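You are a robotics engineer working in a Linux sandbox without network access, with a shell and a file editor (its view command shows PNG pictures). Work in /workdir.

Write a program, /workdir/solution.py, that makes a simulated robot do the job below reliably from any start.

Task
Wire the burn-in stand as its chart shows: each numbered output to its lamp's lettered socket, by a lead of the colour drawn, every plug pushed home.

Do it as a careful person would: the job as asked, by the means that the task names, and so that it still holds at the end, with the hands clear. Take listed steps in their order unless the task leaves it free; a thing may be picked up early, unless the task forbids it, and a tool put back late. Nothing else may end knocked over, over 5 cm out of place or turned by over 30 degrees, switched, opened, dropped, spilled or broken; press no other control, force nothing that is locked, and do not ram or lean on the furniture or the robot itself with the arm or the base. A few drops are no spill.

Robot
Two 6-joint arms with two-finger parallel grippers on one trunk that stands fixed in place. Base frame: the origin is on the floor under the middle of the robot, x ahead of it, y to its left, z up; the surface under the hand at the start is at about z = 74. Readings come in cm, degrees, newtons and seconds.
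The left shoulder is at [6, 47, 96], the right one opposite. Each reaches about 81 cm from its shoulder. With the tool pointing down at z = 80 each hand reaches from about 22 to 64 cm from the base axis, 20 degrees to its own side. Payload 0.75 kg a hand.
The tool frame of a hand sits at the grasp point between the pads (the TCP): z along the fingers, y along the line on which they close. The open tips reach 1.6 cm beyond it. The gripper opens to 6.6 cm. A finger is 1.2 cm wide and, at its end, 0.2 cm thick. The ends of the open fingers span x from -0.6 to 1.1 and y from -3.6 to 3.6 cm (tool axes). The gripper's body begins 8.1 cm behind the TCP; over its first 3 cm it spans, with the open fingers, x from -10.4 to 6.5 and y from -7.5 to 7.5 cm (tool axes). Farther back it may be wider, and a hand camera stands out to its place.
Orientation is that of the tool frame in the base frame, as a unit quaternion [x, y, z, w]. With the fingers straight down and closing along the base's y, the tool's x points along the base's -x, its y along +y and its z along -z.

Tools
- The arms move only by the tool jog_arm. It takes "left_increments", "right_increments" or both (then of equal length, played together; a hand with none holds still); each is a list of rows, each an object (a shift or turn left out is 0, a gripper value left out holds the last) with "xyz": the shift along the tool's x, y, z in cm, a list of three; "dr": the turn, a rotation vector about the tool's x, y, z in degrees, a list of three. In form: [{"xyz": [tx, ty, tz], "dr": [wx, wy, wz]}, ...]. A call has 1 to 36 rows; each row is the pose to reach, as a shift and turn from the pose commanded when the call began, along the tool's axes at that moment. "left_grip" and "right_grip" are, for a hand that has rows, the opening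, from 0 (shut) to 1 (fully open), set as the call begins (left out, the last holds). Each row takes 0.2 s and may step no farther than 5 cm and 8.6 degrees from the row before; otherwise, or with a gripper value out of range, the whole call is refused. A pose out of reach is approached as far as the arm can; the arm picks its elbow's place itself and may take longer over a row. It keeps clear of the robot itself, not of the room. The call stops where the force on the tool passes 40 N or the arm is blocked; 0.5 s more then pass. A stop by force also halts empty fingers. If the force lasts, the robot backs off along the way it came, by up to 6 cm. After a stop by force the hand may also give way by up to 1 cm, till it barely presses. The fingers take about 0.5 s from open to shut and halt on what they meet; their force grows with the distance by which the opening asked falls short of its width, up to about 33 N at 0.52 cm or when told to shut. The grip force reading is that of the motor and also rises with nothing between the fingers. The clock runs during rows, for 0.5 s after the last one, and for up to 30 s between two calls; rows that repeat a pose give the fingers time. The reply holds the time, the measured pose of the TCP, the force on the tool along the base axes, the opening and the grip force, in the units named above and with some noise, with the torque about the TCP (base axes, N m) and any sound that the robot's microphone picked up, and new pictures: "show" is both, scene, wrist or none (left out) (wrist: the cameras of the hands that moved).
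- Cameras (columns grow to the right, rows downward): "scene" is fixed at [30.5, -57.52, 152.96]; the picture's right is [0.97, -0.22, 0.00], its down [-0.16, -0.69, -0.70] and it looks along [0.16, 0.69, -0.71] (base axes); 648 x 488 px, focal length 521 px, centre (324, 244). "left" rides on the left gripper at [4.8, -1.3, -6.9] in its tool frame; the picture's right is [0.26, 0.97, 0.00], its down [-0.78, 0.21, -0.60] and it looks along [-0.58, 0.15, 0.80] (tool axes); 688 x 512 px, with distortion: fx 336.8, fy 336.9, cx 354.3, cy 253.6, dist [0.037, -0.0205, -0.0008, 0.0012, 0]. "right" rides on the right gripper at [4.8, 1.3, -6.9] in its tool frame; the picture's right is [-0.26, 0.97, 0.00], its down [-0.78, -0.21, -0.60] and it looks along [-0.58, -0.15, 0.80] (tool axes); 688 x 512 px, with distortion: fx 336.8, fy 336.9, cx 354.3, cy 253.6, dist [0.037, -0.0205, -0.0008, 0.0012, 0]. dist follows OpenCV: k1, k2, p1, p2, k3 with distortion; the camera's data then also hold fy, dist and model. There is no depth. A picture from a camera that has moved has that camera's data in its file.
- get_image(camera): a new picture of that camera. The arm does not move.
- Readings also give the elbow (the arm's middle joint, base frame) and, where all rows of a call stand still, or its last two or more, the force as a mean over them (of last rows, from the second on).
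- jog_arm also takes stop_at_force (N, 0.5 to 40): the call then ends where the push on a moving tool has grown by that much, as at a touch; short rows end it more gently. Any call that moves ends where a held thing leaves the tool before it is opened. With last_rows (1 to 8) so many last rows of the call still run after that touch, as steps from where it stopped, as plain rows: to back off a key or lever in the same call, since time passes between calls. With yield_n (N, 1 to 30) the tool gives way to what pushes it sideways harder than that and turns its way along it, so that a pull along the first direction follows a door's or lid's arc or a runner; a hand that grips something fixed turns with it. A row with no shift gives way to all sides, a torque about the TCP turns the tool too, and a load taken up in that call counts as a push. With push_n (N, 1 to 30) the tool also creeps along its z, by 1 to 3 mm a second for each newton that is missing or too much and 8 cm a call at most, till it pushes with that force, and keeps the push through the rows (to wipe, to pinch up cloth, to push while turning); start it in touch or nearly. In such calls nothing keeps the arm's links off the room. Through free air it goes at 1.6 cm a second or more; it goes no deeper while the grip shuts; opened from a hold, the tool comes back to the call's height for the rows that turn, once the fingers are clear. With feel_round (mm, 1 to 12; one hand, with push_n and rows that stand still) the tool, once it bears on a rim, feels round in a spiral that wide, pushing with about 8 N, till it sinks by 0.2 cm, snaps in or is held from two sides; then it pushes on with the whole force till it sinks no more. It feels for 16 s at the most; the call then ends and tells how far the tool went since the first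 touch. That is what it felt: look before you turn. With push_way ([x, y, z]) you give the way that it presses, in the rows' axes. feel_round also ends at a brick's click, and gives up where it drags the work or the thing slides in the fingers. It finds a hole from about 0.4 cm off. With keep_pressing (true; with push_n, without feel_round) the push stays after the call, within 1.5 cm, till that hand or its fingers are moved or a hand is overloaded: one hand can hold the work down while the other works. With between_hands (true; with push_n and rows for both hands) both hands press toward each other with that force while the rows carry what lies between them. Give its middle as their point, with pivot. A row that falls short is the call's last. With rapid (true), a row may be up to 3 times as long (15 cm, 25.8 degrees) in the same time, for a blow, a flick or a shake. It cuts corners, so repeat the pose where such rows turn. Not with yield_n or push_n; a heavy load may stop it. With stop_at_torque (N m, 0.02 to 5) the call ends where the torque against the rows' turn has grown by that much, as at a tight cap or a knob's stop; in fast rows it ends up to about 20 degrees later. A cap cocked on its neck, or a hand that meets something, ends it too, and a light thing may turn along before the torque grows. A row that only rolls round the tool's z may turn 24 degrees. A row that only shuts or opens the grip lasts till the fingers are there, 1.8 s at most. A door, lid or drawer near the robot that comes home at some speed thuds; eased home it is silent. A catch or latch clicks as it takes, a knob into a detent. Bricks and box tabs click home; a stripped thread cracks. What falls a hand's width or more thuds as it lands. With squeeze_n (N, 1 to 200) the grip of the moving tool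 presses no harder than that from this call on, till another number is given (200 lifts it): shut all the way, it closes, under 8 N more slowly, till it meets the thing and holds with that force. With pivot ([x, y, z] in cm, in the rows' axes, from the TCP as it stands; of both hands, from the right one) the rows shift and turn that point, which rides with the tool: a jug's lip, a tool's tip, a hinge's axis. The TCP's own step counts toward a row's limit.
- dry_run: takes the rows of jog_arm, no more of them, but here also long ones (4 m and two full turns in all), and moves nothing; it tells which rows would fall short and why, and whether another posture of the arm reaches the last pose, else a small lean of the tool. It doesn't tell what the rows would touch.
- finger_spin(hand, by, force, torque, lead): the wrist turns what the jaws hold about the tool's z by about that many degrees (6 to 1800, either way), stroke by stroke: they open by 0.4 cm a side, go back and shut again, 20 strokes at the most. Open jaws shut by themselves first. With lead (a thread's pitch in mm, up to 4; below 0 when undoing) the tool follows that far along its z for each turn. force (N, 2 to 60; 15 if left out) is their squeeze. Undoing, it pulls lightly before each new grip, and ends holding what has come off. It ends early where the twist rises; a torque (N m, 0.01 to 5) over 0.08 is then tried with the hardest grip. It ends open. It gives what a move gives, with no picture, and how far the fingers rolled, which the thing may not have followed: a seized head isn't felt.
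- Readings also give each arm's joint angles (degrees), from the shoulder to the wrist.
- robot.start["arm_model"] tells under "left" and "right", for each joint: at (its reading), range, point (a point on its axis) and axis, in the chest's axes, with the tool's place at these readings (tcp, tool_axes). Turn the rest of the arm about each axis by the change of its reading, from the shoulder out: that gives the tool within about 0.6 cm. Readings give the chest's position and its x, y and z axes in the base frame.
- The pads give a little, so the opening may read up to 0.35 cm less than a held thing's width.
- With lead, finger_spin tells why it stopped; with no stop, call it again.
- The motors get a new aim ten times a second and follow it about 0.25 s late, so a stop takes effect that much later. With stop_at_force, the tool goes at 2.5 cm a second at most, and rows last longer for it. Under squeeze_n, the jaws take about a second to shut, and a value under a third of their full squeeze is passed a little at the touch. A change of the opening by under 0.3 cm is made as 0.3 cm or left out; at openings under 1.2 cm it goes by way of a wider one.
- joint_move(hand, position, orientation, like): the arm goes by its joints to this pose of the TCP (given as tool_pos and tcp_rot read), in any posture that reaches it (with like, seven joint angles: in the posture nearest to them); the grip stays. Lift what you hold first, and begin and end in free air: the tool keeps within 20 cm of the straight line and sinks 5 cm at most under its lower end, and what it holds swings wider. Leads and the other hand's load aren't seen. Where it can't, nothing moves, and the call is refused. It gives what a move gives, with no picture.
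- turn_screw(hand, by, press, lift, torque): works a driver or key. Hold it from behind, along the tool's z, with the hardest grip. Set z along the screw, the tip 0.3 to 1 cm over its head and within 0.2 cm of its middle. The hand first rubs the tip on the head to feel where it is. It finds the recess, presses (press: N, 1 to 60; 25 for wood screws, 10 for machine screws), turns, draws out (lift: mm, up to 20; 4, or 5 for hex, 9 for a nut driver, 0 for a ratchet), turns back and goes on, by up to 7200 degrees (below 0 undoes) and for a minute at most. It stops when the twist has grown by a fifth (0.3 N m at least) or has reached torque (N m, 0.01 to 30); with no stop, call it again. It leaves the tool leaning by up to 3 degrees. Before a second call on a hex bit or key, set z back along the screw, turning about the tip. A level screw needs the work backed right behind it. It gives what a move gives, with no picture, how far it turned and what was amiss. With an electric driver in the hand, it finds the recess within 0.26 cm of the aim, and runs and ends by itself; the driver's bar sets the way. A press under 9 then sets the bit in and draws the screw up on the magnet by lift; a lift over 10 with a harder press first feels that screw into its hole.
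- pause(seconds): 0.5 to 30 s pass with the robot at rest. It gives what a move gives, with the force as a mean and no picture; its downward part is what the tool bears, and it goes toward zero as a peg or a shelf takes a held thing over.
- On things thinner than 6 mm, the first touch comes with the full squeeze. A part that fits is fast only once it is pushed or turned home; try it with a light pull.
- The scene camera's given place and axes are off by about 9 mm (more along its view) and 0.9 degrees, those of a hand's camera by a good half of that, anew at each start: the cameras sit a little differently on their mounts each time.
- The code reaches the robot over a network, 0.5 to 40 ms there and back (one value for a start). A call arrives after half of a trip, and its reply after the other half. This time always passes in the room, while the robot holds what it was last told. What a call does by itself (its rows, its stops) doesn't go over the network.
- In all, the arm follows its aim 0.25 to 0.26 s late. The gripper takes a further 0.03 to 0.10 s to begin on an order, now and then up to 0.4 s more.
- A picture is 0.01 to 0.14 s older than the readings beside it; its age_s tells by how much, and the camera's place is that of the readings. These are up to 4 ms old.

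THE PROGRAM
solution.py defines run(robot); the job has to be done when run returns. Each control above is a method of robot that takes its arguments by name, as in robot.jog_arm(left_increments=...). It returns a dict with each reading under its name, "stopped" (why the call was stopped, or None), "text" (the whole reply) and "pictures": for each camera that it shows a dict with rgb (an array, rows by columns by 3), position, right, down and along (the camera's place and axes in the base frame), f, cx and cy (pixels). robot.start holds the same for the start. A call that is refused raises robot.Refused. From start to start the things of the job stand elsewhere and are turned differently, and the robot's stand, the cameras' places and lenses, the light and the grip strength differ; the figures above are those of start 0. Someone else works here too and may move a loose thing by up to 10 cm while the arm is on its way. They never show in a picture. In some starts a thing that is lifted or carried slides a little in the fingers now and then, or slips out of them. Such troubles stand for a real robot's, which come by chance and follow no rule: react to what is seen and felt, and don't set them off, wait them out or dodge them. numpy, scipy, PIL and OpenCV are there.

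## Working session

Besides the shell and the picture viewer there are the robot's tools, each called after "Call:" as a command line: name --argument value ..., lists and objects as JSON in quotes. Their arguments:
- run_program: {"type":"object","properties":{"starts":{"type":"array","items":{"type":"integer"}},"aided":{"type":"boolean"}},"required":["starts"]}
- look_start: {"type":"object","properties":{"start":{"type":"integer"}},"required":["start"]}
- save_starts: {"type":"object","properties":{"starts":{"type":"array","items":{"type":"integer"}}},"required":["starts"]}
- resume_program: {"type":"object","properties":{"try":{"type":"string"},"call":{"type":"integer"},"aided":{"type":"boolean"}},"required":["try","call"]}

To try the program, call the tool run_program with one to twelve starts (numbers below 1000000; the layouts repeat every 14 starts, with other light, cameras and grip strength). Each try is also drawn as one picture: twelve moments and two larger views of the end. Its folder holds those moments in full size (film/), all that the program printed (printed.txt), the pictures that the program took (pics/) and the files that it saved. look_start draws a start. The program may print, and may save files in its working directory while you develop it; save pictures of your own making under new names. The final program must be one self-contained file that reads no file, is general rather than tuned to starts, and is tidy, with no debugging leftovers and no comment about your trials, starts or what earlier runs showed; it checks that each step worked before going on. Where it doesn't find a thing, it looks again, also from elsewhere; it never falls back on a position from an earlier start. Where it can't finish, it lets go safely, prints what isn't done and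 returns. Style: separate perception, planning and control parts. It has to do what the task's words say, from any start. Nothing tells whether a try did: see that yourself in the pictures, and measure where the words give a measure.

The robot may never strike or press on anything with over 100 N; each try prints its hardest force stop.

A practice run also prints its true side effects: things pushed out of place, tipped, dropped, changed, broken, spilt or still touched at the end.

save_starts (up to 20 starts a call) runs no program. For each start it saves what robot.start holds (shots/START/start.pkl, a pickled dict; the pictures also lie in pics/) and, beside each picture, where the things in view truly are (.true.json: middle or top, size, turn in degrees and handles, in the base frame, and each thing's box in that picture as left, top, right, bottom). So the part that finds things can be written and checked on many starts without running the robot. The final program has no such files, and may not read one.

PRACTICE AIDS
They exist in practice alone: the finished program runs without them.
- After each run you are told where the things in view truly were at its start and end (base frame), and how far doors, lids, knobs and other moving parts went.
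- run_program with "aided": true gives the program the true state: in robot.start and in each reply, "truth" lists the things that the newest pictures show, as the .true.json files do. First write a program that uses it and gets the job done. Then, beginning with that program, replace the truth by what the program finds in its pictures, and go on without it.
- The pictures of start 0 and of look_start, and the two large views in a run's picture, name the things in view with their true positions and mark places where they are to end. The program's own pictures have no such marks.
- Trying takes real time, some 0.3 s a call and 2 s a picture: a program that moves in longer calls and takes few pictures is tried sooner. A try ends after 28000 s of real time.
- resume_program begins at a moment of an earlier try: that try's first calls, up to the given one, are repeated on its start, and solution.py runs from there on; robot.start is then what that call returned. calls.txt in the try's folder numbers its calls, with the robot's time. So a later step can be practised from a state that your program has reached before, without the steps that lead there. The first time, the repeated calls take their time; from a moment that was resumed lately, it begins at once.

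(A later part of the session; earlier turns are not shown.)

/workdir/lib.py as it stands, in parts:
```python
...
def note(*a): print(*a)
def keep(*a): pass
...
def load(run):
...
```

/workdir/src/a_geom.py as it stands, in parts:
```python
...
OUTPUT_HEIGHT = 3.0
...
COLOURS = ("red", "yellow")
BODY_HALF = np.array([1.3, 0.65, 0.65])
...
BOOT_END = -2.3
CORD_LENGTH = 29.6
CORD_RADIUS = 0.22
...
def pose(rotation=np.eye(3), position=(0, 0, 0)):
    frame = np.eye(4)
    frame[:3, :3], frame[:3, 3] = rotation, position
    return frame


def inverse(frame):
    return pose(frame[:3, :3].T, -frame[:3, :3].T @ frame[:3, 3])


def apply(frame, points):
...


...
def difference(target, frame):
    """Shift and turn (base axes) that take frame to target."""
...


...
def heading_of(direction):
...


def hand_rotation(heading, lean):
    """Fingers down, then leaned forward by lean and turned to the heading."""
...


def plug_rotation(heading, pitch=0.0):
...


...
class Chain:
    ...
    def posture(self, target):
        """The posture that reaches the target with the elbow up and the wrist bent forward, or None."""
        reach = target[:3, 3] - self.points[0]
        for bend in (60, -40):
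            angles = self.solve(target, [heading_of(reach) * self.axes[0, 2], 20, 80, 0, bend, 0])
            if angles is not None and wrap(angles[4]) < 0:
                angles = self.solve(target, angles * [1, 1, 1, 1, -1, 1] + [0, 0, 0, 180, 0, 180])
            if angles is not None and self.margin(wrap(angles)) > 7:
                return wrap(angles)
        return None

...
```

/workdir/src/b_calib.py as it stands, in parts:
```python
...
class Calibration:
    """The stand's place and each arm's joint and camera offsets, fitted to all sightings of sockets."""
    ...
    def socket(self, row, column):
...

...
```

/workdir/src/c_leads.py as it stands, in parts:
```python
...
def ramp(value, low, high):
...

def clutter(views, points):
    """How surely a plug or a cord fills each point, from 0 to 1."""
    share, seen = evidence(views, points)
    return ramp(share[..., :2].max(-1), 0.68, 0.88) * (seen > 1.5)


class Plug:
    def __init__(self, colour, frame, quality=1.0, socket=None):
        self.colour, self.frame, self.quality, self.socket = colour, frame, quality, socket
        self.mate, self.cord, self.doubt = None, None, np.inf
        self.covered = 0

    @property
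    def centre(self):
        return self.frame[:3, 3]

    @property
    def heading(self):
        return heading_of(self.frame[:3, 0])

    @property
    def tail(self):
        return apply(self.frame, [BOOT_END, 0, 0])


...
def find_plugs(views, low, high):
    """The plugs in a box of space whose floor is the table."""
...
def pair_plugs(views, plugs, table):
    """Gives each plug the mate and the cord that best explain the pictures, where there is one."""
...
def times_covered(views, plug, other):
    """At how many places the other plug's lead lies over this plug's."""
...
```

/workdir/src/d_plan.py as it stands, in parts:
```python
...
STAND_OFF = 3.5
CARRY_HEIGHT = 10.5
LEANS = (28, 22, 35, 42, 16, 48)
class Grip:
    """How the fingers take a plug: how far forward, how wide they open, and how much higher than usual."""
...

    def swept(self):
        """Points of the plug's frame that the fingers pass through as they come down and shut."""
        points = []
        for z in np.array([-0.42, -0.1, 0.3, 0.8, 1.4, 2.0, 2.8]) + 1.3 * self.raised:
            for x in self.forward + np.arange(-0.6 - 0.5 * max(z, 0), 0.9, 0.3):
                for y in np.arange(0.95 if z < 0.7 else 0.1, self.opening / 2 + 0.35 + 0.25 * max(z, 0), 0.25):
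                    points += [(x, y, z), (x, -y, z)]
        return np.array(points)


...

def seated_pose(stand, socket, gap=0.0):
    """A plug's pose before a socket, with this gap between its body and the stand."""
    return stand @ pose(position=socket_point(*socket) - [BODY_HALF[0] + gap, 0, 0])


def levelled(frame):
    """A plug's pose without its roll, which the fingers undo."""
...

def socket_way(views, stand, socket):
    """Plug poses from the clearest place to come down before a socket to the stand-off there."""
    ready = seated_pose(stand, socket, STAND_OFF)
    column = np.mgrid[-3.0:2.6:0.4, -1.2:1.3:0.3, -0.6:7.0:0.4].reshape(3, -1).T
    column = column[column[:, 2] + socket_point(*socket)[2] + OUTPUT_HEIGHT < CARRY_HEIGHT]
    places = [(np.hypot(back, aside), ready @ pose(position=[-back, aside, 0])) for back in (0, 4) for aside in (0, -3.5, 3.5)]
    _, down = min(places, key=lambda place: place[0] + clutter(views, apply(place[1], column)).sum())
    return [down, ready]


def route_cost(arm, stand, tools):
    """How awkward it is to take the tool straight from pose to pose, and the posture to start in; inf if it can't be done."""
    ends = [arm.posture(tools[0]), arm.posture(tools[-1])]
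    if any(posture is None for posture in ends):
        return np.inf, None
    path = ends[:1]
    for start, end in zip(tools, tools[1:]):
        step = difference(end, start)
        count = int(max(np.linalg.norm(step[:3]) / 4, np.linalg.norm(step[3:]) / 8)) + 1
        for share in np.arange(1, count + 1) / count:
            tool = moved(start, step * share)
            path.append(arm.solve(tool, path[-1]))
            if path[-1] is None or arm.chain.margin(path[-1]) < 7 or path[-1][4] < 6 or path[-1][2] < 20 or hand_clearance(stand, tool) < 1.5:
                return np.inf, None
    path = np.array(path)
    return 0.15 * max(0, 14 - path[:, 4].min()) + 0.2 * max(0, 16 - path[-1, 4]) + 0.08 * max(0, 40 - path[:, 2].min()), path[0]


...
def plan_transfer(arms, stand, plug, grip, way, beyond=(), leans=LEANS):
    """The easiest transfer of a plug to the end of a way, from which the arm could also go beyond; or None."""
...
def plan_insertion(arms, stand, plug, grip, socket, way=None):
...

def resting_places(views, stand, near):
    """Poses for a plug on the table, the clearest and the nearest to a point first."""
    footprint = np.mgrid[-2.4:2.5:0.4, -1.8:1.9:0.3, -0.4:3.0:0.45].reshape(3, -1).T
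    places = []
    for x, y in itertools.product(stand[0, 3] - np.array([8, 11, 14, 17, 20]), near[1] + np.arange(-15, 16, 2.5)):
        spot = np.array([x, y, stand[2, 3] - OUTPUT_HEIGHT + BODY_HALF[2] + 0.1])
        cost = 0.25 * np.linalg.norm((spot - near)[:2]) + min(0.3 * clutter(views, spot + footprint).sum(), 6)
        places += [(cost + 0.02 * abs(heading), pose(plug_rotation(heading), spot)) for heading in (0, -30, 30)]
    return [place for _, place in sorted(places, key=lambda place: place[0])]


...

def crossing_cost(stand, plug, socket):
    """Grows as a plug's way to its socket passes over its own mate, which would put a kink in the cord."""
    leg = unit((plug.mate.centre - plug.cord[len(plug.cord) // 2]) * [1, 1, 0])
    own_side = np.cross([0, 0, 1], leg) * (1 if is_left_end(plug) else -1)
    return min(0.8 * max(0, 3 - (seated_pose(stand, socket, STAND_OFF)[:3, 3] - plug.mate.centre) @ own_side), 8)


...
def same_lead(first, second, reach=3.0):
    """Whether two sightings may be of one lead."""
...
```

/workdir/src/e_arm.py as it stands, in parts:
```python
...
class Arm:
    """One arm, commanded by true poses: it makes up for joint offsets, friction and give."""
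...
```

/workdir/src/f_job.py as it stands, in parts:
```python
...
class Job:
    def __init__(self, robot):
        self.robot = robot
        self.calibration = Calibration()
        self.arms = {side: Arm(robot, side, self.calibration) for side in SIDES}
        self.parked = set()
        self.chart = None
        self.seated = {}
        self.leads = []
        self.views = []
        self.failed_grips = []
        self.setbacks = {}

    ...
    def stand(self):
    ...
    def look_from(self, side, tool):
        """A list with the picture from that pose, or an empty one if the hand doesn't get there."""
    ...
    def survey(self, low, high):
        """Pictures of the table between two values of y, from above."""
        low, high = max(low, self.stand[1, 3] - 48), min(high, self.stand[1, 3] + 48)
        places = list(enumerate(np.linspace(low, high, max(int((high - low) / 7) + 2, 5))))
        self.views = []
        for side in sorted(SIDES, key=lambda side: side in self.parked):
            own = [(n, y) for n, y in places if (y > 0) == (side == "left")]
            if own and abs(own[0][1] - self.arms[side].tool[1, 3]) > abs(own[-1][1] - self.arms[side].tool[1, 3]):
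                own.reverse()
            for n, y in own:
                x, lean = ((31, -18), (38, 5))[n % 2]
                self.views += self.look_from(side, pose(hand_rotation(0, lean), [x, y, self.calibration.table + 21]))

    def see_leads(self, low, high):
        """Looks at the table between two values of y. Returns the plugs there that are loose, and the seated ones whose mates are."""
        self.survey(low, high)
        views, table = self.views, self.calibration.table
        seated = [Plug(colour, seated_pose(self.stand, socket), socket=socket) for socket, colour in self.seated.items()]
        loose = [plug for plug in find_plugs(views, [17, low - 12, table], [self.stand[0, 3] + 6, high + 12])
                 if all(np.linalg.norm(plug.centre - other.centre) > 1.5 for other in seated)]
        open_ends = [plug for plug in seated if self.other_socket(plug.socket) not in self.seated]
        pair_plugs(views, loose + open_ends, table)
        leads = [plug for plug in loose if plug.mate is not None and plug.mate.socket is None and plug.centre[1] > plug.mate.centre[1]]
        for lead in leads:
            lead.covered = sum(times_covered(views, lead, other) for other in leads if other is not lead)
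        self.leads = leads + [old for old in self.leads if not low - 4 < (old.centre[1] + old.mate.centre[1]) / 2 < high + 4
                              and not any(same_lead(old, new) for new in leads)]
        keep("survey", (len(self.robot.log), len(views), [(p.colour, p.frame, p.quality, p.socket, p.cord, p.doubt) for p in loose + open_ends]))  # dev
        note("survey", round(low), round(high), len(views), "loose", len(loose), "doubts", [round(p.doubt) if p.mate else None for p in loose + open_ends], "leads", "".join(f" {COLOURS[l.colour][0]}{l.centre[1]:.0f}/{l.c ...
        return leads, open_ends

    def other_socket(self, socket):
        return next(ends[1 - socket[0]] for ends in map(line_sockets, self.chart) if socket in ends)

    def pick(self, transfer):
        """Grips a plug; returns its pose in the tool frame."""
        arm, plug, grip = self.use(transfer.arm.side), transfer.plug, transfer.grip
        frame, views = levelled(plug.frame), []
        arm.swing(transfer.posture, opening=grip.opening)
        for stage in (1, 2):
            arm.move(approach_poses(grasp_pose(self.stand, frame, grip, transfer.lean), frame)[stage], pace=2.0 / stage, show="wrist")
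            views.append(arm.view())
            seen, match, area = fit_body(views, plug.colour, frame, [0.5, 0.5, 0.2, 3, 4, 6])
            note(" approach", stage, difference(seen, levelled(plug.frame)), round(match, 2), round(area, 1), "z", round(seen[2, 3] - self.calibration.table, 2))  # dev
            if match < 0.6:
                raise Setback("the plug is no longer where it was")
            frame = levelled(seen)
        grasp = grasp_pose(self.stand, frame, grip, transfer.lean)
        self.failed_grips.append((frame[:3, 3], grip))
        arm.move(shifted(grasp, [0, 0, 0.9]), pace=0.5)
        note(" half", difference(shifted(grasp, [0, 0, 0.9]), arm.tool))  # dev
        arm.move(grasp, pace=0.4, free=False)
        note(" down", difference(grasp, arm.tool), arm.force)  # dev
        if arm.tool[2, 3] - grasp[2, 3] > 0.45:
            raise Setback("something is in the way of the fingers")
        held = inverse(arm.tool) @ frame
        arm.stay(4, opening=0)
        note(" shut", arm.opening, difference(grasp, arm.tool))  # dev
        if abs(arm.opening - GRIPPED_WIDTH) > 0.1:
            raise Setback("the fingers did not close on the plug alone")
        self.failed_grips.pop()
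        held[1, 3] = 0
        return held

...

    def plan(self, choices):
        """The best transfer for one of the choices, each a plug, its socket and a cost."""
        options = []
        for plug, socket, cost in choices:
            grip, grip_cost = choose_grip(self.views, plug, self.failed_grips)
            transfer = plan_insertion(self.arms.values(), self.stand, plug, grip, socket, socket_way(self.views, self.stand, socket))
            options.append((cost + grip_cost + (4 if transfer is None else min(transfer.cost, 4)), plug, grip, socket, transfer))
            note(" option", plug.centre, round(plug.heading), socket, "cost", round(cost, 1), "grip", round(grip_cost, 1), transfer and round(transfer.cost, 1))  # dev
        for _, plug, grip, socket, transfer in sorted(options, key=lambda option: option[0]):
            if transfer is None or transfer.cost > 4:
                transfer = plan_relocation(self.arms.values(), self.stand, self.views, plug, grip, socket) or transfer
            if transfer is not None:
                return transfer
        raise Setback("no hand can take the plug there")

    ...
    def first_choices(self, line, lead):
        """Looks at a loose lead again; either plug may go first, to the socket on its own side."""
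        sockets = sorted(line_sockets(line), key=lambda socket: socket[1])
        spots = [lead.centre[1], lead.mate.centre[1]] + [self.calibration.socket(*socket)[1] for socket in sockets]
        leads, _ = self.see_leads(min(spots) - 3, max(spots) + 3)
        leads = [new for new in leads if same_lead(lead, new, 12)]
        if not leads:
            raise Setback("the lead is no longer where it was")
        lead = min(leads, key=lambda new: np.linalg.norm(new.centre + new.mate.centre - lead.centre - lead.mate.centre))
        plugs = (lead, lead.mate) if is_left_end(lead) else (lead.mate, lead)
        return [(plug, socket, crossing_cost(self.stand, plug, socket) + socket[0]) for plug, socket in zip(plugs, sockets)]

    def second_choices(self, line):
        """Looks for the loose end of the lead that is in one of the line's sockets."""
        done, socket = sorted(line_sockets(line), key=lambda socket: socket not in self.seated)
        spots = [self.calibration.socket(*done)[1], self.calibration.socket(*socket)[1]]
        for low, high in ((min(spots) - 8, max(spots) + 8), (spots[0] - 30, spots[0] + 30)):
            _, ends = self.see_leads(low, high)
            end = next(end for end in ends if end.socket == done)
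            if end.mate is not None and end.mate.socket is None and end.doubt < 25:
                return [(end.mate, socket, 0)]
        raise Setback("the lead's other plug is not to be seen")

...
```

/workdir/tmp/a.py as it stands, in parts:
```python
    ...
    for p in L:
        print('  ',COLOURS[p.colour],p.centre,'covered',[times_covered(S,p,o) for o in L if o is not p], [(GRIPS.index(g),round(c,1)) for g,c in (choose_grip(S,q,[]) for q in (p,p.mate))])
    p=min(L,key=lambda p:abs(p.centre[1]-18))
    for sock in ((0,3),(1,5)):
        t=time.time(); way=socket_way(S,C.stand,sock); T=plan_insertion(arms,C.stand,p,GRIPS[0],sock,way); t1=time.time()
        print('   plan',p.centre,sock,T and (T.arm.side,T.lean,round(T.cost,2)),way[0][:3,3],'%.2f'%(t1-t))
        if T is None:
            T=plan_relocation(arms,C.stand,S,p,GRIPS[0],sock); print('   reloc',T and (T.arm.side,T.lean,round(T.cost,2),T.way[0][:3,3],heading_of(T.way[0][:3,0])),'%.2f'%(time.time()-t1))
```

```bash
cd /workdir && python3 - <<'E'
p='/workdir/src/a_geom.py'; s=open(p).read()
s=s.replace('''        reach = target[:3, 3] - self.points[0]
        for bend in (60, -40):
''','''        wrist = apply(target @ inverse(self.tool), self.points[4])
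        if np.linalg.norm(wrist - self.points[1]) > np.linalg.norm(np.diff(self.points[[1, 2, 4]], axis=0), axis=1).sum():
            return None
        for bend in (60, -40):
''').replace("heading_of(reach) * self.axes[0, 2]","heading_of(wrist - self.points[0]) * self.axes[0, 2]")
open(p,'w').write(s)

p='/workdir/src/c_leads.py'; s=open(p).read()
a=s.index('def clutter('); b=s.index('class Plug:')
s=s[:a]+s[b:]
open(p,'w').write(s)

p='/workdir/src/d_plan.py'; s=open(p).read()
a=s.index('    def swept(self):'); b=s.index('def seated_pose(')
s=s[:a]+'''    def hindrance(self, balls):
        """How much the balls, given in the plug's frame, are in the way of the fingers as they come down and shut."""
        x, y, z, radius = balls[:, 0] - self.forward, np.abs(balls[:, 1]), balls[:, 2], balls[:, 3]
        margin = radius + 0.12
        rise = np.max([0 * x, 1.1 * (-0.35 - x - margin), 6 * (x - 0.6 - margin), 3 * (y - self.opening / 2 - 0.2 - margin)], 0)
        depth = z + radius - (0.2 + self.raised - BODY_HALF[2] + rise)
        return np.max(ramp(depth, -0.05, 0.2) * np.interp(rise, (0.6, 2.5, 6), (1, 0.2, 0)) * (y + margin > BODY_HALF[1]), initial=0)


GRIPS = [Grip(forward, opening, raised) for raised in (0.0, 0.4) for opening in (2.5, 1.95) for forward in (0.0, 0.35, -0.45)]


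def obstacles(plugs, frame):
    """Balls (place in a frame, and radius) that cover these plugs and their cords."""
    balls = [np.zeros((0, 4))]
    for plug in plugs:
        balls.append(np.column_stack([apply(plug.frame, np.outer([-1.8, -0.7, 0, 0.7, 1.9], [1, 0, 0])), [0.4, 0.7, 0.7, 0.7, 0.25]]))
        if plug.cord is not None:
            balls.append(cord_balls(plug.cord[:len(plug.cord) // 2 + 1]))
    balls = np.vstack(balls)
    return np.column_stack([apply(inverse(frame), balls[:, :3]), balls[:, 3]])


def cord_balls(cord):
    points = ndimage.zoom(cord, (3, 1), order=1)
    return np.column_stack([points, np.full(len(points), CORD_RADIUS)])


def crowding(plugs, frame, low, high):
    """How many balls of these plugs and cords reach into a box of a frame."""
    balls = obstacles(plugs, frame)
    return ((balls[:, :3] + balls[:, 3:] > low) & (balls[:, :3] - balls[:, 3:] < high)).all(1).sum()


def choose_grip(plugs, plug, failures):
    """The grip with the least in its way, and its cost. failures: places and grips that went wrong."""
    failed = [grip for place, grip in failures if np.linalg.norm(place - plug.centre) < 2.0]
    balls = obstacles([other for other in plugs if other is not plug], levelled(plug.frame))
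    costs = [grip.cost + 4 * grip.hindrance(balls) + 3 * failed.count(grip) + 1.5 * sum(other.raised == grip.raised for other in failed)
             for grip in GRIPS]
    return GRIPS[np.argmin(costs)], min(costs)


'''+s[b:]
a=s.index('def socket_way('); b=s.index('def route_cost(')
s=s[:a]+'''def socket_way(others, stand, socket):
    """Plug poses from the clearest place to come down before a socket to the stand-off there."""
    ready = seated_pose(stand, socket, STAND_OFF)
    places = [(np.hypot(back, aside), ready @ pose(position=[-back, aside, 0])) for back in (0, 4) for aside in (0, -3.5, 3.5)]
    _, down = min(places, key=lambda place: place[0] + crowding(others, place[1], [-2.3, -1.2, -0.7], [2.6, 1.2, CARRY_HEIGHT]))
    return [down, ready]


'''+s[b:]
a=s.index('def resting_places('); b=s.index('def crossing_cost(')
s=s[:a]+'''def resting_places(others, stand, near):
    """Poses for a plug on the table, the clearest and the nearest to a point first."""
    places = []
    for x, y in itertools.product(stand[0, 3] - np.array([8, 11, 14, 17, 20]), near[1] + np.arange(-20, 21, 2.5)):
        spot = np.array([x, y, stand[2, 3] - OUTPUT_HEIGHT + BODY_HALF[2] + 0.1])
        crowd = crowding(others, pose(position=spot), [-2.5, -2, -1], [2.5, 2, CARRY_HEIGHT])
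        cost = 0.25 * np.linalg.norm((spot - near)[:2]) + min(0.5 * crowd, 4 + 0.1 * crowd)
        places += [(cost + 0.02 * abs(heading), pose(plug_rotation(heading), spot)) for heading in (0, -30, 30)]
    return [place for _, place in sorted(places, key=lambda place: place[0])]


def plan_relocation(arms, stand, others, plug, grip, socket):
    """A transfer of a plug to a place on the table from which it can be taken to its socket, or at least toward it."""
    best = None
    for rank, place in enumerate(resting_places(others, stand, seated_pose(stand, socket, 9)[:3, 3])):
        too_far = plug.mate.socket is not None and np.linalg.norm(apply(place, [BOOT_END, 0, 0]) - plug.mate.tail) > CORD_LENGTH - 7
        if too_far or np.abs(difference(place, levelled(plug.frame)) / [3, 3, 3, 20, 20, 20]).max() < 1:
            continue
        if best is not None and best[0] < 0.05 * rank + 0.5:
            break
        transfer = plan_transfer(arms, stand, plug, grip, [place], leans=LEANS + (8, 0))
        if transfer is not None:
            onward = plan_insertion(arms, stand, Plug(plug.colour, place), GRIPS[0], socket)
            cost = 0.05 * rank + 0.3 * transfer.cost + (20 if onward is None else onward.cost)
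            if best is None or cost < best[0]:
                best = cost, transfer
    return best and best[1]


'''+s[b:]
open(p,'w').write(s)

p='/workdir/src/f_job.py'; s=open(p).read()
s=s.replace('''        self.views = []
        self.failed_grips''','''        self.plugs = []
        self.failed_grips''')
s=s.replace('''        self.views = []
        for side in sorted''','''        views = []
        for side in sorted''').replace('''                self.views += self.look_from(side, pose(hand_rotation(0, lean), [x, y, self.calibration.table + 21]))
''','''                views += self.look_from(side, pose(hand_rotation(0, lean), [x, y, self.calibration.table + 21]))
        return views
''')
a=s.index('    def see_leads('); b=s.index('    def other_socket(')
s=s[:a]+'''    def see_leads(self, low, high):
        """Looks at the plugs and cords between two values of y; returns the loose leads there, each by one of its plugs."""
        views, table = self.survey(low, high), self.calibration.table
        seated = [Plug(colour, seated_pose(self.stand, socket), socket=socket) for socket, colour in self.seated.items()]
        loose = [plug for plug in find_plugs(views, [17, low - 12, table], [self.stand[0, 3] + 6, high + 12])
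                 if all(np.linalg.norm(plug.centre - other.centre) > 1.5 for other in seated)]
        self.plugs = loose + [plug for plug in seated if low - 15 < plug.centre[1] < high + 15]
        pair_plugs(views, self.plugs, table)
        leads = [plug for plug in loose if plug.mate is not None and plug.mate.socket is None and plug.centre[1] > plug.mate.centre[1]]
        for lead in leads:
            lead.covered = sum(times_covered(views, lead, other) for other in leads if other is not lead)
        self.leads = leads + [old for old in self.leads if not low - 4 < (old.centre[1] + old.mate.centre[1]) / 2 < high + 4
                              and not any(same_lead(old, new) for new in leads)]
        keep("survey", (len(self.robot.log), len(views), [(p.colour, p.frame, p.quality, p.socket, p.cord, p.doubt) for p in self.plugs]))  # dev
        note("survey", round(low), round(high), len(views), "loose", len(loose), "doubts", [round(p.doubt) if p.mate else None for p in loose], [(p.socket, p.mate and p.mate.socket, p.mate and round(p.doubt)) for p in self.plugs if p.socket and not (p.mate and p.mate.socket and p.socket[0])], "leads", "".join(f" {COLOURS[l.colour][0]}{l.centre[1]:.0f}/{l.covered}" for l in sorted(self.leads, key=lambda l: -l.centre[1])), "t", self.robot.log[-1][2]["time"])  # dev
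        return leads

'''+s[b:]
a=s.index('    def other_socket('); b=s.index('    def pick(')
s=s[:a]+s[b:]
s=s.replace('''            grip, grip_cost = choose_grip(self.views, plug, self.failed_grips)
            transfer = plan_insertion(self.arms.values(), self.stand, plug, grip, socket, socket_way(self.views, self.stand, socket))
''','''            grip, grip_cost = choose_grip(self.plugs, plug, self.failed_grips)
            transfer = plan_insertion(self.arms.values(), self.stand, plug, grip, socket, socket_way(self.others(plug), self.stand, socket))
''').replace("plan_relocation(self.arms.values(), self.stand, self.views, plug","plan_relocation(self.arms.values(), self.stand, self.others(plug), plug")
s=s.replace('''    def plan(self, choices):''','''    def others(self, plug):
        return [other for other in self.plugs if other not in (plug, plug.mate)]

    def plan(self, choices):''')
s=s.replace('''        leads, _ = self.see_leads(min(spots) - 3, max(spots) + 3)
        leads = [new for new in leads if same_lead(lead, new, 12)]
''','''        leads = [new for new in self.see_leads(min(spots) - 3, max(spots) + 3) if same_lead(lead, new, 12)]
''').replace('''            _, ends = self.see_leads(low, high)
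            end = next(end for end in ends if end.socket == done)
''','''            self.see_leads(low, high)
            end = next(plug for plug in self.plugs if plug.socket == done)
''')
open(p,'w').write(s)
E
python3 build.py
sed -i 's/choose_grip(S,q/choose_grip(P,q/; s/socket_way(S,/socket_way([o for o in P if o not in (p,p.mate)],/; s/plan_relocation(arms,C.stand,S,/plan_relocation(arms,C.stand,[o for o in P if o not in (p,p.mate)],/; s/round(c,1)/round(float(c),1)/; s/\[times_covered(S,p,o)/[int(times_covered(S,p,o))/' tmp/a.py; python3 tmp/a.py; python3 -c "
exec(open('lib.py').read())
log=pickle.load(open('runs/009_start0/log.pkl','rb'))
class Rb: start=log[0][2]
A=Arm(Rb,'left',Calibration()); print(A.chain.points, A.chain.axes, A.chain.tool)"
```

```text
1568 lines
008_start2 0 [50.86  6.91 76.96  0.81]
   yellow [42.49 31.67 74.76] covered [0, 0, 1, 0] [(0, 0.0), (0, 0.0)]
   red [37.75 20.84 74.75] covered [0, 0, 0, 0] [(0, 0.0), (0, 0.0)]
   red [46.28 13.35 74.6 ] covered [0, 0, 0, 0] [(0, 0.0), (0, 0.0)]
   yellow [45.58 22.02 74.69] covered [0, 1, 0, 0] [(0, 0.0), (0, 0.0)]
   red [35.05 40.73 74.75] covered [0, 0, 0, 0] [(0, 0.0), (0, 0.0)]
   plan [37.75 20.84 74.75] (0, 3) ('left', 28, 0.0) [46.   11.34 76.96] 0.02
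   plan [37.75 20.84 74.75] (1, 5) None [52.26 -6.57 82.76] 0.02
   reloc ('left', 35, 0.42, array([42.86, -4.15, 74.71]), np.float64(0.0)) 0.10
008_start3 0 [50.24  6.34 76.98  0.28]
   red [40.22 22.44 74.57] covered [0, 0, 1] [(0, 0.0), (0, 0.0)]
   yellow [38.1  31.58 74.56] covered [0, 0, 0] [(0, 0.0), (0, 0.0)]
   red [35.9  41.92 74.69] covered [0, 0, 0] [(0, 0.0), (0, 0.0)]
   yellow [42.14 13.84 74.62] covered [1, 0, 0] [(0, 0.0), (0, 0.0)]
   plan [42.14 13.84 74.62] (0, 3) ('left', 28, 0.0) [45.42 10.82 76.98] 0.01
   plan [42.14 13.84 74.62] (1, 5) None [51.5  -7.15 82.78] 0.02
   reloc ('left', 42, 0.84, array([42.24, -4.68, 74.73]), np.float64(0.0)) 0.12
008_start6 3 [50.19 -8.62 76.82  0.15]
   red [ 41.08 -10.89  74.62] covered [0, 0, 0, 1, 0] [(0, 0.0), (0, 0.0)]
   yellow [43.7  -0.02 74.63] covered [0, 0, 0, 0, 0] [(0, 0.0), (0, 0.0)]
   red [48.58 22.82 76.87] covered [0, 0, 0, 0, 0] [(0, 0.0), (0, 0.0)]
   yellow [39.11 18.95 74.57] covered [0, 0, 1, 0, 0] [(0, 0.0), (2, 2.5)]
   yellow [ 40.05 -20.42  74.78] covered [1, 0, 0, 0, 0] [(0, 0.0), (0, 0.0)]
   red [38.83  8.02 74.52] covered [0, 0, 0, 4, 0] [(0, 4.0), (0, 4.0)]
   plan [39.11 18.95 74.57] (0, 3) None [45.38 -4.14 76.82] 0.04
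   reloc ('left', 28, 0.0, array([36.19, -6.65, 74.57]), np.float64(0.0)) 0.06
   plan [39.11 18.95 74.57] (1, 5) None [ 51.43 -22.12  82.62] 0.03
   reloc ('left', 28, 0.0, array([36.19, -9.64, 74.57]), np.float64(-29.999999999999996)) 1.72
009_start6 2 [50.23 -8.58 76.81  0.21]
   red [37.1  25.46 74.53] covered [0, 0, 0] [(0, 0.0), (0, 0.0)]
   yellow [38.88 19.37 74.57] covered [1, 0, 0] [(0, 0.0), (0, 0.0)]
   yellow [43.75  0.02 74.54] covered [0, 0, 0] [(0, 0.0), (0, 0.0)]
   red [38.9   8.07 74.34] covered [0, 4, 0] [(0, 4.0), (0, 4.0)]
   plan [38.88 19.37 74.57] (0, 3) None [45.41 -4.09 76.81] 0.04
   reloc ('left', 28, 0.0, array([36.23, -6.61, 74.56]), np.float64(0.0)) 0.05
   plan [38.88 19.37 74.57] (1, 5) None [ 51.48 -22.07  82.61] 0.03
   reloc ('left', 35, 0.42, array([42.23, -9.59, 74.56]), np.float64(-29.999999999999996)) 3.68
009_start3 2 [50.33  6.48 76.9   0.35]
   red [40.24 22.47 74.66] covered [1, 0, 0] [(0, 0.0), (0, 0.0)]
   yellow [44.38 15.12 74.61] covered [1, 0, 0] [(0, 0.0), (0, 0.0)]
   red [35.9  41.87 74.75] covered [0, 0, 4] [(0, 0.0), (0, 4.0)]
   yellow [38.1  31.59 74.79] covered [0, 0, 0] [(0, 0.0), (0, 0.0)]
   plan [44.38 15.12 74.61] (0, 3) ('left', 28, 0.0) [45.5  10.95 76.9 ] 0.01
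   plan [44.38 15.12 74.61] (1, 5) None [51.61 -7.01 82.7 ] 0.02
   reloc ('left', 42, 0.84, array([42.33, -4.54, 74.65]), np.float64(0.0)) 0.11
[[  6.    47.    91.2 ]
 [  6.    47.    96.  ]
 [  8.54  45.07 126.42]
 [ 23.8   33.53 132.25]
 [ 31.43  27.76 135.17]
 [ 31.28  27.89 124.69]] [[ 0.    0.   -1.  ]
 [ 0.6   0.8   0.  ]
 [ 0.6   0.8   0.  ]
 [-0.76  0.58 -0.29]
 [ 0.6   0.8   0.  ]
 [ 0.01 -0.01  1.  ]] [[ -1.     0.    -0.01  31.16]
 [  0.     1.     0.01  28.01]
 [  0.01   0.01  -1.   115.19]
 [  0.     0.     0.     1.  ]]
```

```bash
cd /workdir && ls && wc -l src/*.py solution.py && cat src/f_job.py
```

```text
__pycache__
an1.py
an10.py
an2.py
an3.py
an4.py
an5.py
an6.py
an7.py
an8.py
an9.py
base.py
build.py
exp1.py
exp2.py
exp3.py
exp4.py
exp5.py
exp6.py
lib.py
mont.py
old
pics
runs
shots
solution.py
src
start0
tmp
tools.py
   211 src/a_geom.py
   259 src/b_calib.py
   333 src/c_leads.py
   239 src/d_plan.py
    27 src/dev.py
   179 src/e_arm.py
   320 src/f_job.py
  1568 solution.py
  3136 total


# ---------------------------------------------------------------- the job

CALIBRATION_POSES = ((34, 14, 96, 0, 30), (38, 26, 92, 15, 25), (42, 34, 84, 0, 25), (40, 22, 82, -25, 25), (40, 18, 86, 10, 40),
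                     (40, 8, 88, -20, 35), (46, 14, 88, 0, 35), (38, 10, 94, 10, 10), (34, 14, 100, 0, 55))
GRIPPED_WIDTH = 1.19
PUSHES = (7, 13, 19, 25, 31)


class Job:
    def __init__(self, robot):
        self.robot = robot
        self.calibration = Calibration()
        self.arms = {side: Arm(robot, side, self.calibration) for side in SIDES}
        self.parked = set()
        self.chart = None
        self.seated = {}
        self.leads = []
        self.plugs = []
        self.failed_grips = []
        self.setbacks = {}

    @property
    def stand(self):
        return self.calibration.stand

    def park(self, side):
        if side not in self.parked:
            arm = self.arms[side]
            arm.swing(arm.posture(pose(hand_rotation(0, 0), [28, 38 * SIDES[side], 104])), opening=FULL_OPENING)
            self.parked.add(side)

    def use(self, side):
        """The arm of that side, with the other one out of its way."""
        for other in SIDES.keys() - {side}:
            self.park(other)
        self.parked.discard(side)
        return self.arms[side]

    def look_from(self, side, tool):
        """A list with the picture from that pose, or an empty one if the hand doesn't get there."""
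        posture = self.arms[side].posture(tool)
        if posture is None:
            return []
        try:
            arm = self.use(side)
            arm.swing(posture, opening=FULL_OPENING, show="wrist")
        except Setback as setback:
            note("LOOK SETBACK", setback)  # dev
            return []
        return [arm.view()]

    def calibrate(self):
        calibration, views = self.calibration, {side: [] for side in SIDES}
        for side, sign in SIDES.items():
            for x, y, z, heading, lean in CALIBRATION_POSES:
                views[side] += self.look_from(side, pose(hand_rotation(sign * heading, lean), [x, sign * y, z]))
        every = views["left"] + views["right"]
        any(calibration.search(view, 74.0) for view in every)
        for side in SIDES:
            calibration.add_fingers(views[side], self.arms[side].opening)
            for view in views[side]:
                if calibration.add(view, 10 if len(calibration.sightings[side]) < 3 else 4, 6):
                    calibration.solve()
        calibration.renumber(calibration.columns_seen()[0])
        calibration.sightings = {side: [] for side in SIDES}
        counts = [calibration.add(view, 2.5) for view in every]
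        fit = calibration.solve()
        note("calibrated", counts, calibration.columns_seen(), calibration.place, np.sqrt(np.mean(fit.fun ** 2)))  # dev
        keep("cal", (calibration.place, calibration.errors))  # dev
        for view in every:
            calibration.aim(view)
        self.chart = read_chart(every, self.stand)
        note("chart", self.chart)  # dev
        calibration.sightings = {side: [] for side in SIDES}

    def survey(self, low, high):
        """Pictures of the table between two values of y, from above."""
        low, high = max(low, self.stand[1, 3] - 48), min(high, self.stand[1, 3] + 48)
        places = list(enumerate(np.linspace(low, high, max(int((high - low) / 7) + 2, 5))))
        views = []
        for side in sorted(SIDES, key=lambda side: side in self.parked):
            own = [(n, y) for n, y in places if (y > 0) == (side == "left")]
            if own and abs(own[0][1] - self.arms[side].tool[1, 3]) > abs(own[-1][1] - self.arms[side].tool[1, 3]):
                own.reverse()
            for n, y in own:
                x, lean = ((31, -18), (38, 5))[n % 2]
                views += self.look_from(side, pose(hand_rotation(0, lean), [x, y, self.calibration.table + 21]))
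        return views

    def see_leads(self, low, high):
        """Looks at the plugs and cords between two values of y; returns the loose leads there, each by one of its plugs."""
        views, table = self.survey(low, high), self.calibration.table
        seated = [Plug(colour, seated_pose(self.stand, socket), socket=socket) for socket, colour in self.seated.items()]
        loose = [plug for plug in find_plugs(views, [17, low - 12, table], [self.stand[0, 3] + 6, high + 12])
                 if all(np.linalg.norm(plug.centre - other.centre) > 1.5 for other in seated)]
        self.plugs = loose + [plug for plug in seated if low - 15 < plug.centre[1] < high + 15]
        pair_plugs(views, self.plugs, table)
        leads = [plug for plug in loose if plug.mate is not None and plug.mate.socket is None and plug.centre[1] > plug.mate.centre[1]]
        for lead in leads:
            lead.covered = sum(times_covered(views, lead, other) for other in leads if other is not lead)
        self.leads = leads + [old for old in self.leads if not low - 4 < (old.centre[1] + old.mate.centre[1]) / 2 < high + 4
                              and not any(same_lead(old, new) for new in leads)]
        keep("survey", (len(self.robot.log), len(views), [(p.colour, p.frame, p.quality, p.socket, p.cord, p.doubt) for p in self.plugs]))  # dev
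        note("survey", round(low), round(high), len(views), "loose", len(loose), "doubts", [round(p.doubt) if p.mate else None for p in loose], [(p.socket, p.mate and p.mate.socket, p.mate and round(p.doubt)) for p in self.plugs if p.socket and not (p.mate and p.mate.socket and p.socket[0])], "leads", "".join(f" {COLOURS[l.colour][0]}{l.centre[1]:.0f}/{l.covered}" for l in sorted(self.leads, key=lambda l: -l.centre[1])), "t", self.robot.log[-1][2]["time"])  # dev
        return leads

    def pick(self, transfer):
        """Grips a plug; returns its pose in the tool frame."""
        arm, plug, grip = self.use(transfer.arm.side), transfer.plug, transfer.grip
        frame, views = levelled(plug.frame), []
        arm.swing(transfer.posture, opening=grip.opening)
        for stage in (1, 2):
            arm.move(approach_poses(grasp_pose(self.stand, frame, grip, transfer.lean), frame)[stage], pace=2.0 / stage, show="wrist")
            views.append(arm.view())
            seen, match, area = fit_body(views, plug.colour, frame, [0.5, 0.5, 0.2, 3, 4, 6])
            note(" approach", stage, difference(seen, levelled(plug.frame)), round(match, 2), round(area, 1), "z", round(seen[2, 3] - self.calibration.table, 2))  # dev
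            if match < 0.6:
                raise Setback("the plug is no longer where it was")
            frame = levelled(seen)
        grasp = grasp_pose(self.stand, frame, grip, transfer.lean)
        self.failed_grips.append((frame[:3, 3], grip))
        arm.move(shifted(grasp, [0, 0, 0.9]), pace=0.5)
        note(" half", difference(shifted(grasp, [0, 0, 0.9]), arm.tool))  # dev
        arm.move(grasp, pace=0.4, free=False)
        note(" down", difference(grasp, arm.tool), arm.force)  # dev
        if arm.tool[2, 3] - grasp[2, 3] > 0.45:
            raise Setback("something is in the way of the fingers")
        held = inverse(arm.tool) @ frame
        arm.stay(4, opening=0)
        note(" shut", arm.opening, difference(grasp, arm.tool))  # dev
        if abs(arm.opening - GRIPPED_WIDTH) > 0.1:
            raise Setback("the fingers did not close on the plug alone")
        self.failed_grips.pop()
        held[1, 3] = 0
        return held

    def see_held(self, arm, colour, held):
        """The pose of the gripped plug in the tool frame, as the newest picture shows it."""
        if arm.opening < GRIPPED_WIDTH - 0.2:
            raise Setback("the plug has left the fingers")
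        seen, match, area = fit_body([arm.view()], colour, arm.tool @ held, [0.3, 0.1, 0.3, 1, 10, 1])
        note(" held", difference(inverse(held) @ inverse(arm.tool) @ seen, np.eye(4)), round(match, 2), round(area, 1), arm.opening)  # dev
        if match < 0.65:
            raise Setback("the plug has slid in the fingers")
        return inverse(arm.tool) @ seen

    def carry(self, transfer, held):
        """Takes the gripped plug along its way; returns its pose in the tool frame, which may have changed."""
        arm = transfer.arm
        places = carry_poses(self.stand, arm.tool @ held, transfer.way[0]) + transfer.way[1:]
        arm.move(*[place @ inverse(held) for place in places], pace=1.5, stop_at_force=15, free=False, show="wrist")
        return self.see_held(arm, transfer.plug.colour, held)

    def line_up(self, arm, colour, held, socket):
        """Brings the pin before the socket, moving forward only so that the joints' play stays taken up."""
        aim = socket_shift(arm.view(), self.stand, socket)
        stand = self.stand if aim is None else shifted(self.stand, aim)
        for _ in range(3):
            arm.move(seated_pose(stand, socket, 2.3) @ inverse(held), pace=0.6, show="wrist")
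            held = self.see_held(arm, colour, held)
            for gap in (1.8, 1.35):
                arm.move(seated_pose(stand, socket, gap) @ inverse(held), pace=0.3)
                miss = pin_miss(stand, socket, arm.tool @ held)
                note(" near", gap, miss, arm.lead, aim)  # dev
            if np.linalg.norm(miss[1:]) < 0.16:
                break
            arm.move(seated_pose(stand, socket, STAND_OFF) @ inverse(held), pace=0.8)
        return stand, held

    def push_home(self, arm, stand, held, socket):
        """Slides the pin in and pushes ever harder; True once the plug snaps in."""
        lead, inward = arm.lead, stand[:3, 0]
        try:
            for force in (2,) + PUSHES:
                gap = max(0.0, -pin_miss(stand, socket, arm.tool @ held)[0] - (0.6 if force < 5 else 0.25))
                arm.press(seated_pose(stand, socket, gap) @ inverse(held), force * inward, lead)
                miss = pin_miss(stand, socket, arm.tool @ held)
                note(" push", force, miss, arm.force, arm.reply.get("heard"), "call", len(self.robot.log) - 1)  # dev
                if "snap" in str(arm.reply.get("heard")):
                    return True
                if np.linalg.norm(miss[1:]) > 0.4 + 0.02 * force and miss[0] < -0.5:
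                    return False
            return False
        finally:
            arm.relax()

    def insert(self, arm, colour, held, socket):
        for _ in range(3):
            stand, held = self.line_up(arm, colour, held, socket)
            if self.push_home(arm, stand, held, socket):
                self.seated[socket] = colour
                return
            arm.move(seated_pose(stand, socket, STAND_OFF) @ inverse(held), pace=0.6, free=False, show="wrist")
            held = self.see_held(arm, colour, held)
        raise Setback("the plug would not go in")

    def lay_down(self, arm, held):
        """Lowers a gripped plug to the table, clear of the stand."""
        plug = arm.tool @ held
        back = shifted(plug, [min(0, self.stand[0, 3] - 8 - plug[0, 3]), 0, 0])
        height = self.calibration.table + BODY_HALF[2] + 0.3
        arm.move(back @ inverse(held), at_height(back, height) @ inverse(held), pace=1.2, free=False)

    def withdraw(self, arm, opening):
        arm.stay(2, opening=opening)
        tool = arm.tool
        height = max(3, self.calibration.table + 16 - tool[2, 3])
        arm.move(shifted(tool, [0, 0, 2] - tool[:3, 2]), shifted(tool, [min(-1, self.stand[0, 3] - 8 - tool[0, 3]), 0, height]))

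    def execute(self, transfer):
        """Carries out a transfer and leaves the hand empty and raised, whatever happens."""
        arm, held = transfer.arm, None
        note("transfer", COLOURS[transfer.plug.colour], transfer.plug.centre, round(transfer.plug.heading), "->", transfer.socket or ("REST", transfer.way[-1][:3, 3], round(heading_of(transfer.way[-1][:3, 0]))), arm.side, "lean", transfer.lean, "grip", GRIPS.index(transfer.grip), "cost", round(transfer.cost, 1), "down", transfer.way[0][:2, 3] - transfer.way[-1][:2, 3], "call", len(self.robot.log))  # dev
        try:
            held = self.pick(transfer)
            held = self.carry(transfer, held)
            if transfer.socket is not None:
                self.insert(arm, transfer.plug.colour, held, transfer.socket)
        except Setback as setback:
            note("SETBACK", setback, "call", len(self.robot.log))  # dev
            if held is not None and arm.opening > 0.5:
                self.lay_down(arm, held)
            raise
        finally:
            self.withdraw(arm, transfer.grip.opening)

    def others(self, plug):
        return [other for other in self.plugs if other not in (plug, plug.mate)]

    def plan(self, choices):
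        """The best transfer for one of the choices, each a plug, its socket and a cost."""
        options = []
        for plug, socket, cost in choices:
            grip, grip_cost = choose_grip(self.plugs, plug, self.failed_grips)
            transfer = plan_insertion(self.arms.values(), self.stand, plug, grip, socket, socket_way(self.others(plug), self.stand, socket))
            options.append((cost + grip_cost + (4 if transfer is None else min(transfer.cost, 4)), plug, grip, socket, transfer))
            note(" option", plug.centre, round(plug.heading), socket, "cost", round(cost, 1), "grip", round(grip_cost, 1), transfer and round(transfer.cost, 1))  # dev
        for _, plug, grip, socket, transfer in sorted(options, key=lambda option: option[0]):
            if transfer is None or transfer.cost > 4:
                transfer = plan_relocation(self.arms.values(), self.stand, self.others(plug), plug, grip, socket) or transfer
            if transfer is not None:
                return transfer
        raise Setback("no hand can take the plug there")

    def open_lines(self):
        return [line for line in self.chart if not all(socket in self.seated for socket in line_sockets(line))]

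    def next_line(self):
        """The line to work on, and the lead for it unless one of its plugs is in already."""
        lines = self.open_lines()
        fresh = [line for line in lines if not any(socket in self.seated for socket in line_sockets(line))]
        if any(sum(line[2] == colour for line in fresh) != sum(lead.colour == colour for lead in self.leads) for colour in range(len(COLOURS))):
            self.see_leads(self.stand[1, 3] - 43, self.stand[1, 3] + 43)
        options = [(-10, line, None) for line in lines if line not in fresh]
        options += [(order_cost(self.stand, line, lead, fresh, self.leads), line, lead) for line, lead in assign_leads(self.stand, fresh, self.leads)]
        if not options:
            raise Setback("no lead is to be seen")
        return min(options, key=lambda option: option[0] + 3 * self.setbacks.get(option[1], 0))[1:]

    def first_choices(self, line, lead):
        """Looks at a loose lead again; either plug may go first, to the socket on its own side."""
        sockets = sorted(line_sockets(line), key=lambda socket: socket[1])
        spots = [lead.centre[1], lead.mate.centre[1]] + [self.calibration.socket(*socket)[1] for socket in sockets]
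        leads = [new for new in self.see_leads(min(spots) - 3, max(spots) + 3) if same_lead(lead, new, 12)]
        if not leads:
            raise Setback("the lead is no longer where it was")
        lead = min(leads, key=lambda new: np.linalg.norm(new.centre + new.mate.centre - lead.centre - lead.mate.centre))
        plugs = (lead, lead.mate) if is_left_end(lead) else (lead.mate, lead)
        return [(plug, socket, crossing_cost(self.stand, plug, socket) + socket[0]) for plug, socket in zip(plugs, sockets)]

    def second_choices(self, line):
        """Looks for the loose end of the lead that is in one of the line's sockets."""
        done, socket = sorted(line_sockets(line), key=lambda socket: socket not in self.seated)
        spots = [self.calibration.socket(*done)[1], self.calibration.socket(*socket)[1]]
        for low, high in ((min(spots) - 8, max(spots) + 8), (spots[0] - 30, spots[0] + 30)):
            self.see_leads(low, high)
            end = next(plug for plug in self.plugs if plug.socket == done)
            if end.mate is not None and end.mate.socket is None and end.doubt < 25:
                return [(end.mate, socket, 0)]
        raise Setback("the lead's other plug is not to be seen")

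    def step(self):
        line, lead = self.next_line()
        note("LINE", line, lead and lead.centre)  # dev
        try:
            transfer = self.plan(self.second_choices(line) if lead is None else self.first_choices(line, lead))
            self.execute(transfer)
            if transfer.socket is not None:
                self.leads = [other for other in self.leads if other not in (transfer.plug, transfer.plug.mate)]
        except Setback:
            self.setbacks[line] = self.setbacks.get(line, 0) + 1
            raise

    def work(self):
        self.calibrate()
        for _ in range(STEPS):
            if not self.open_lines():
                break
            try:
                self.step()
            except Setback as setback:
                note("STEP SETBACK", setback)  # dev
            self.robot.save()  # dev
        self.see_leads(self.stand[1, 3] - 35, self.stand[1, 3] + 35)  # dev
        for side in SIDES:
            self.park(side)
        print(len(self.seated), "seated", sum(self.setbacks.values()), "setbacks")


STEPS = 26


def run(robot):
    robot = Rec(robot)  # dev
    try:  # dev
        Job(robot).work()
    finally:  # dev
        robot.save()  # dev
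```

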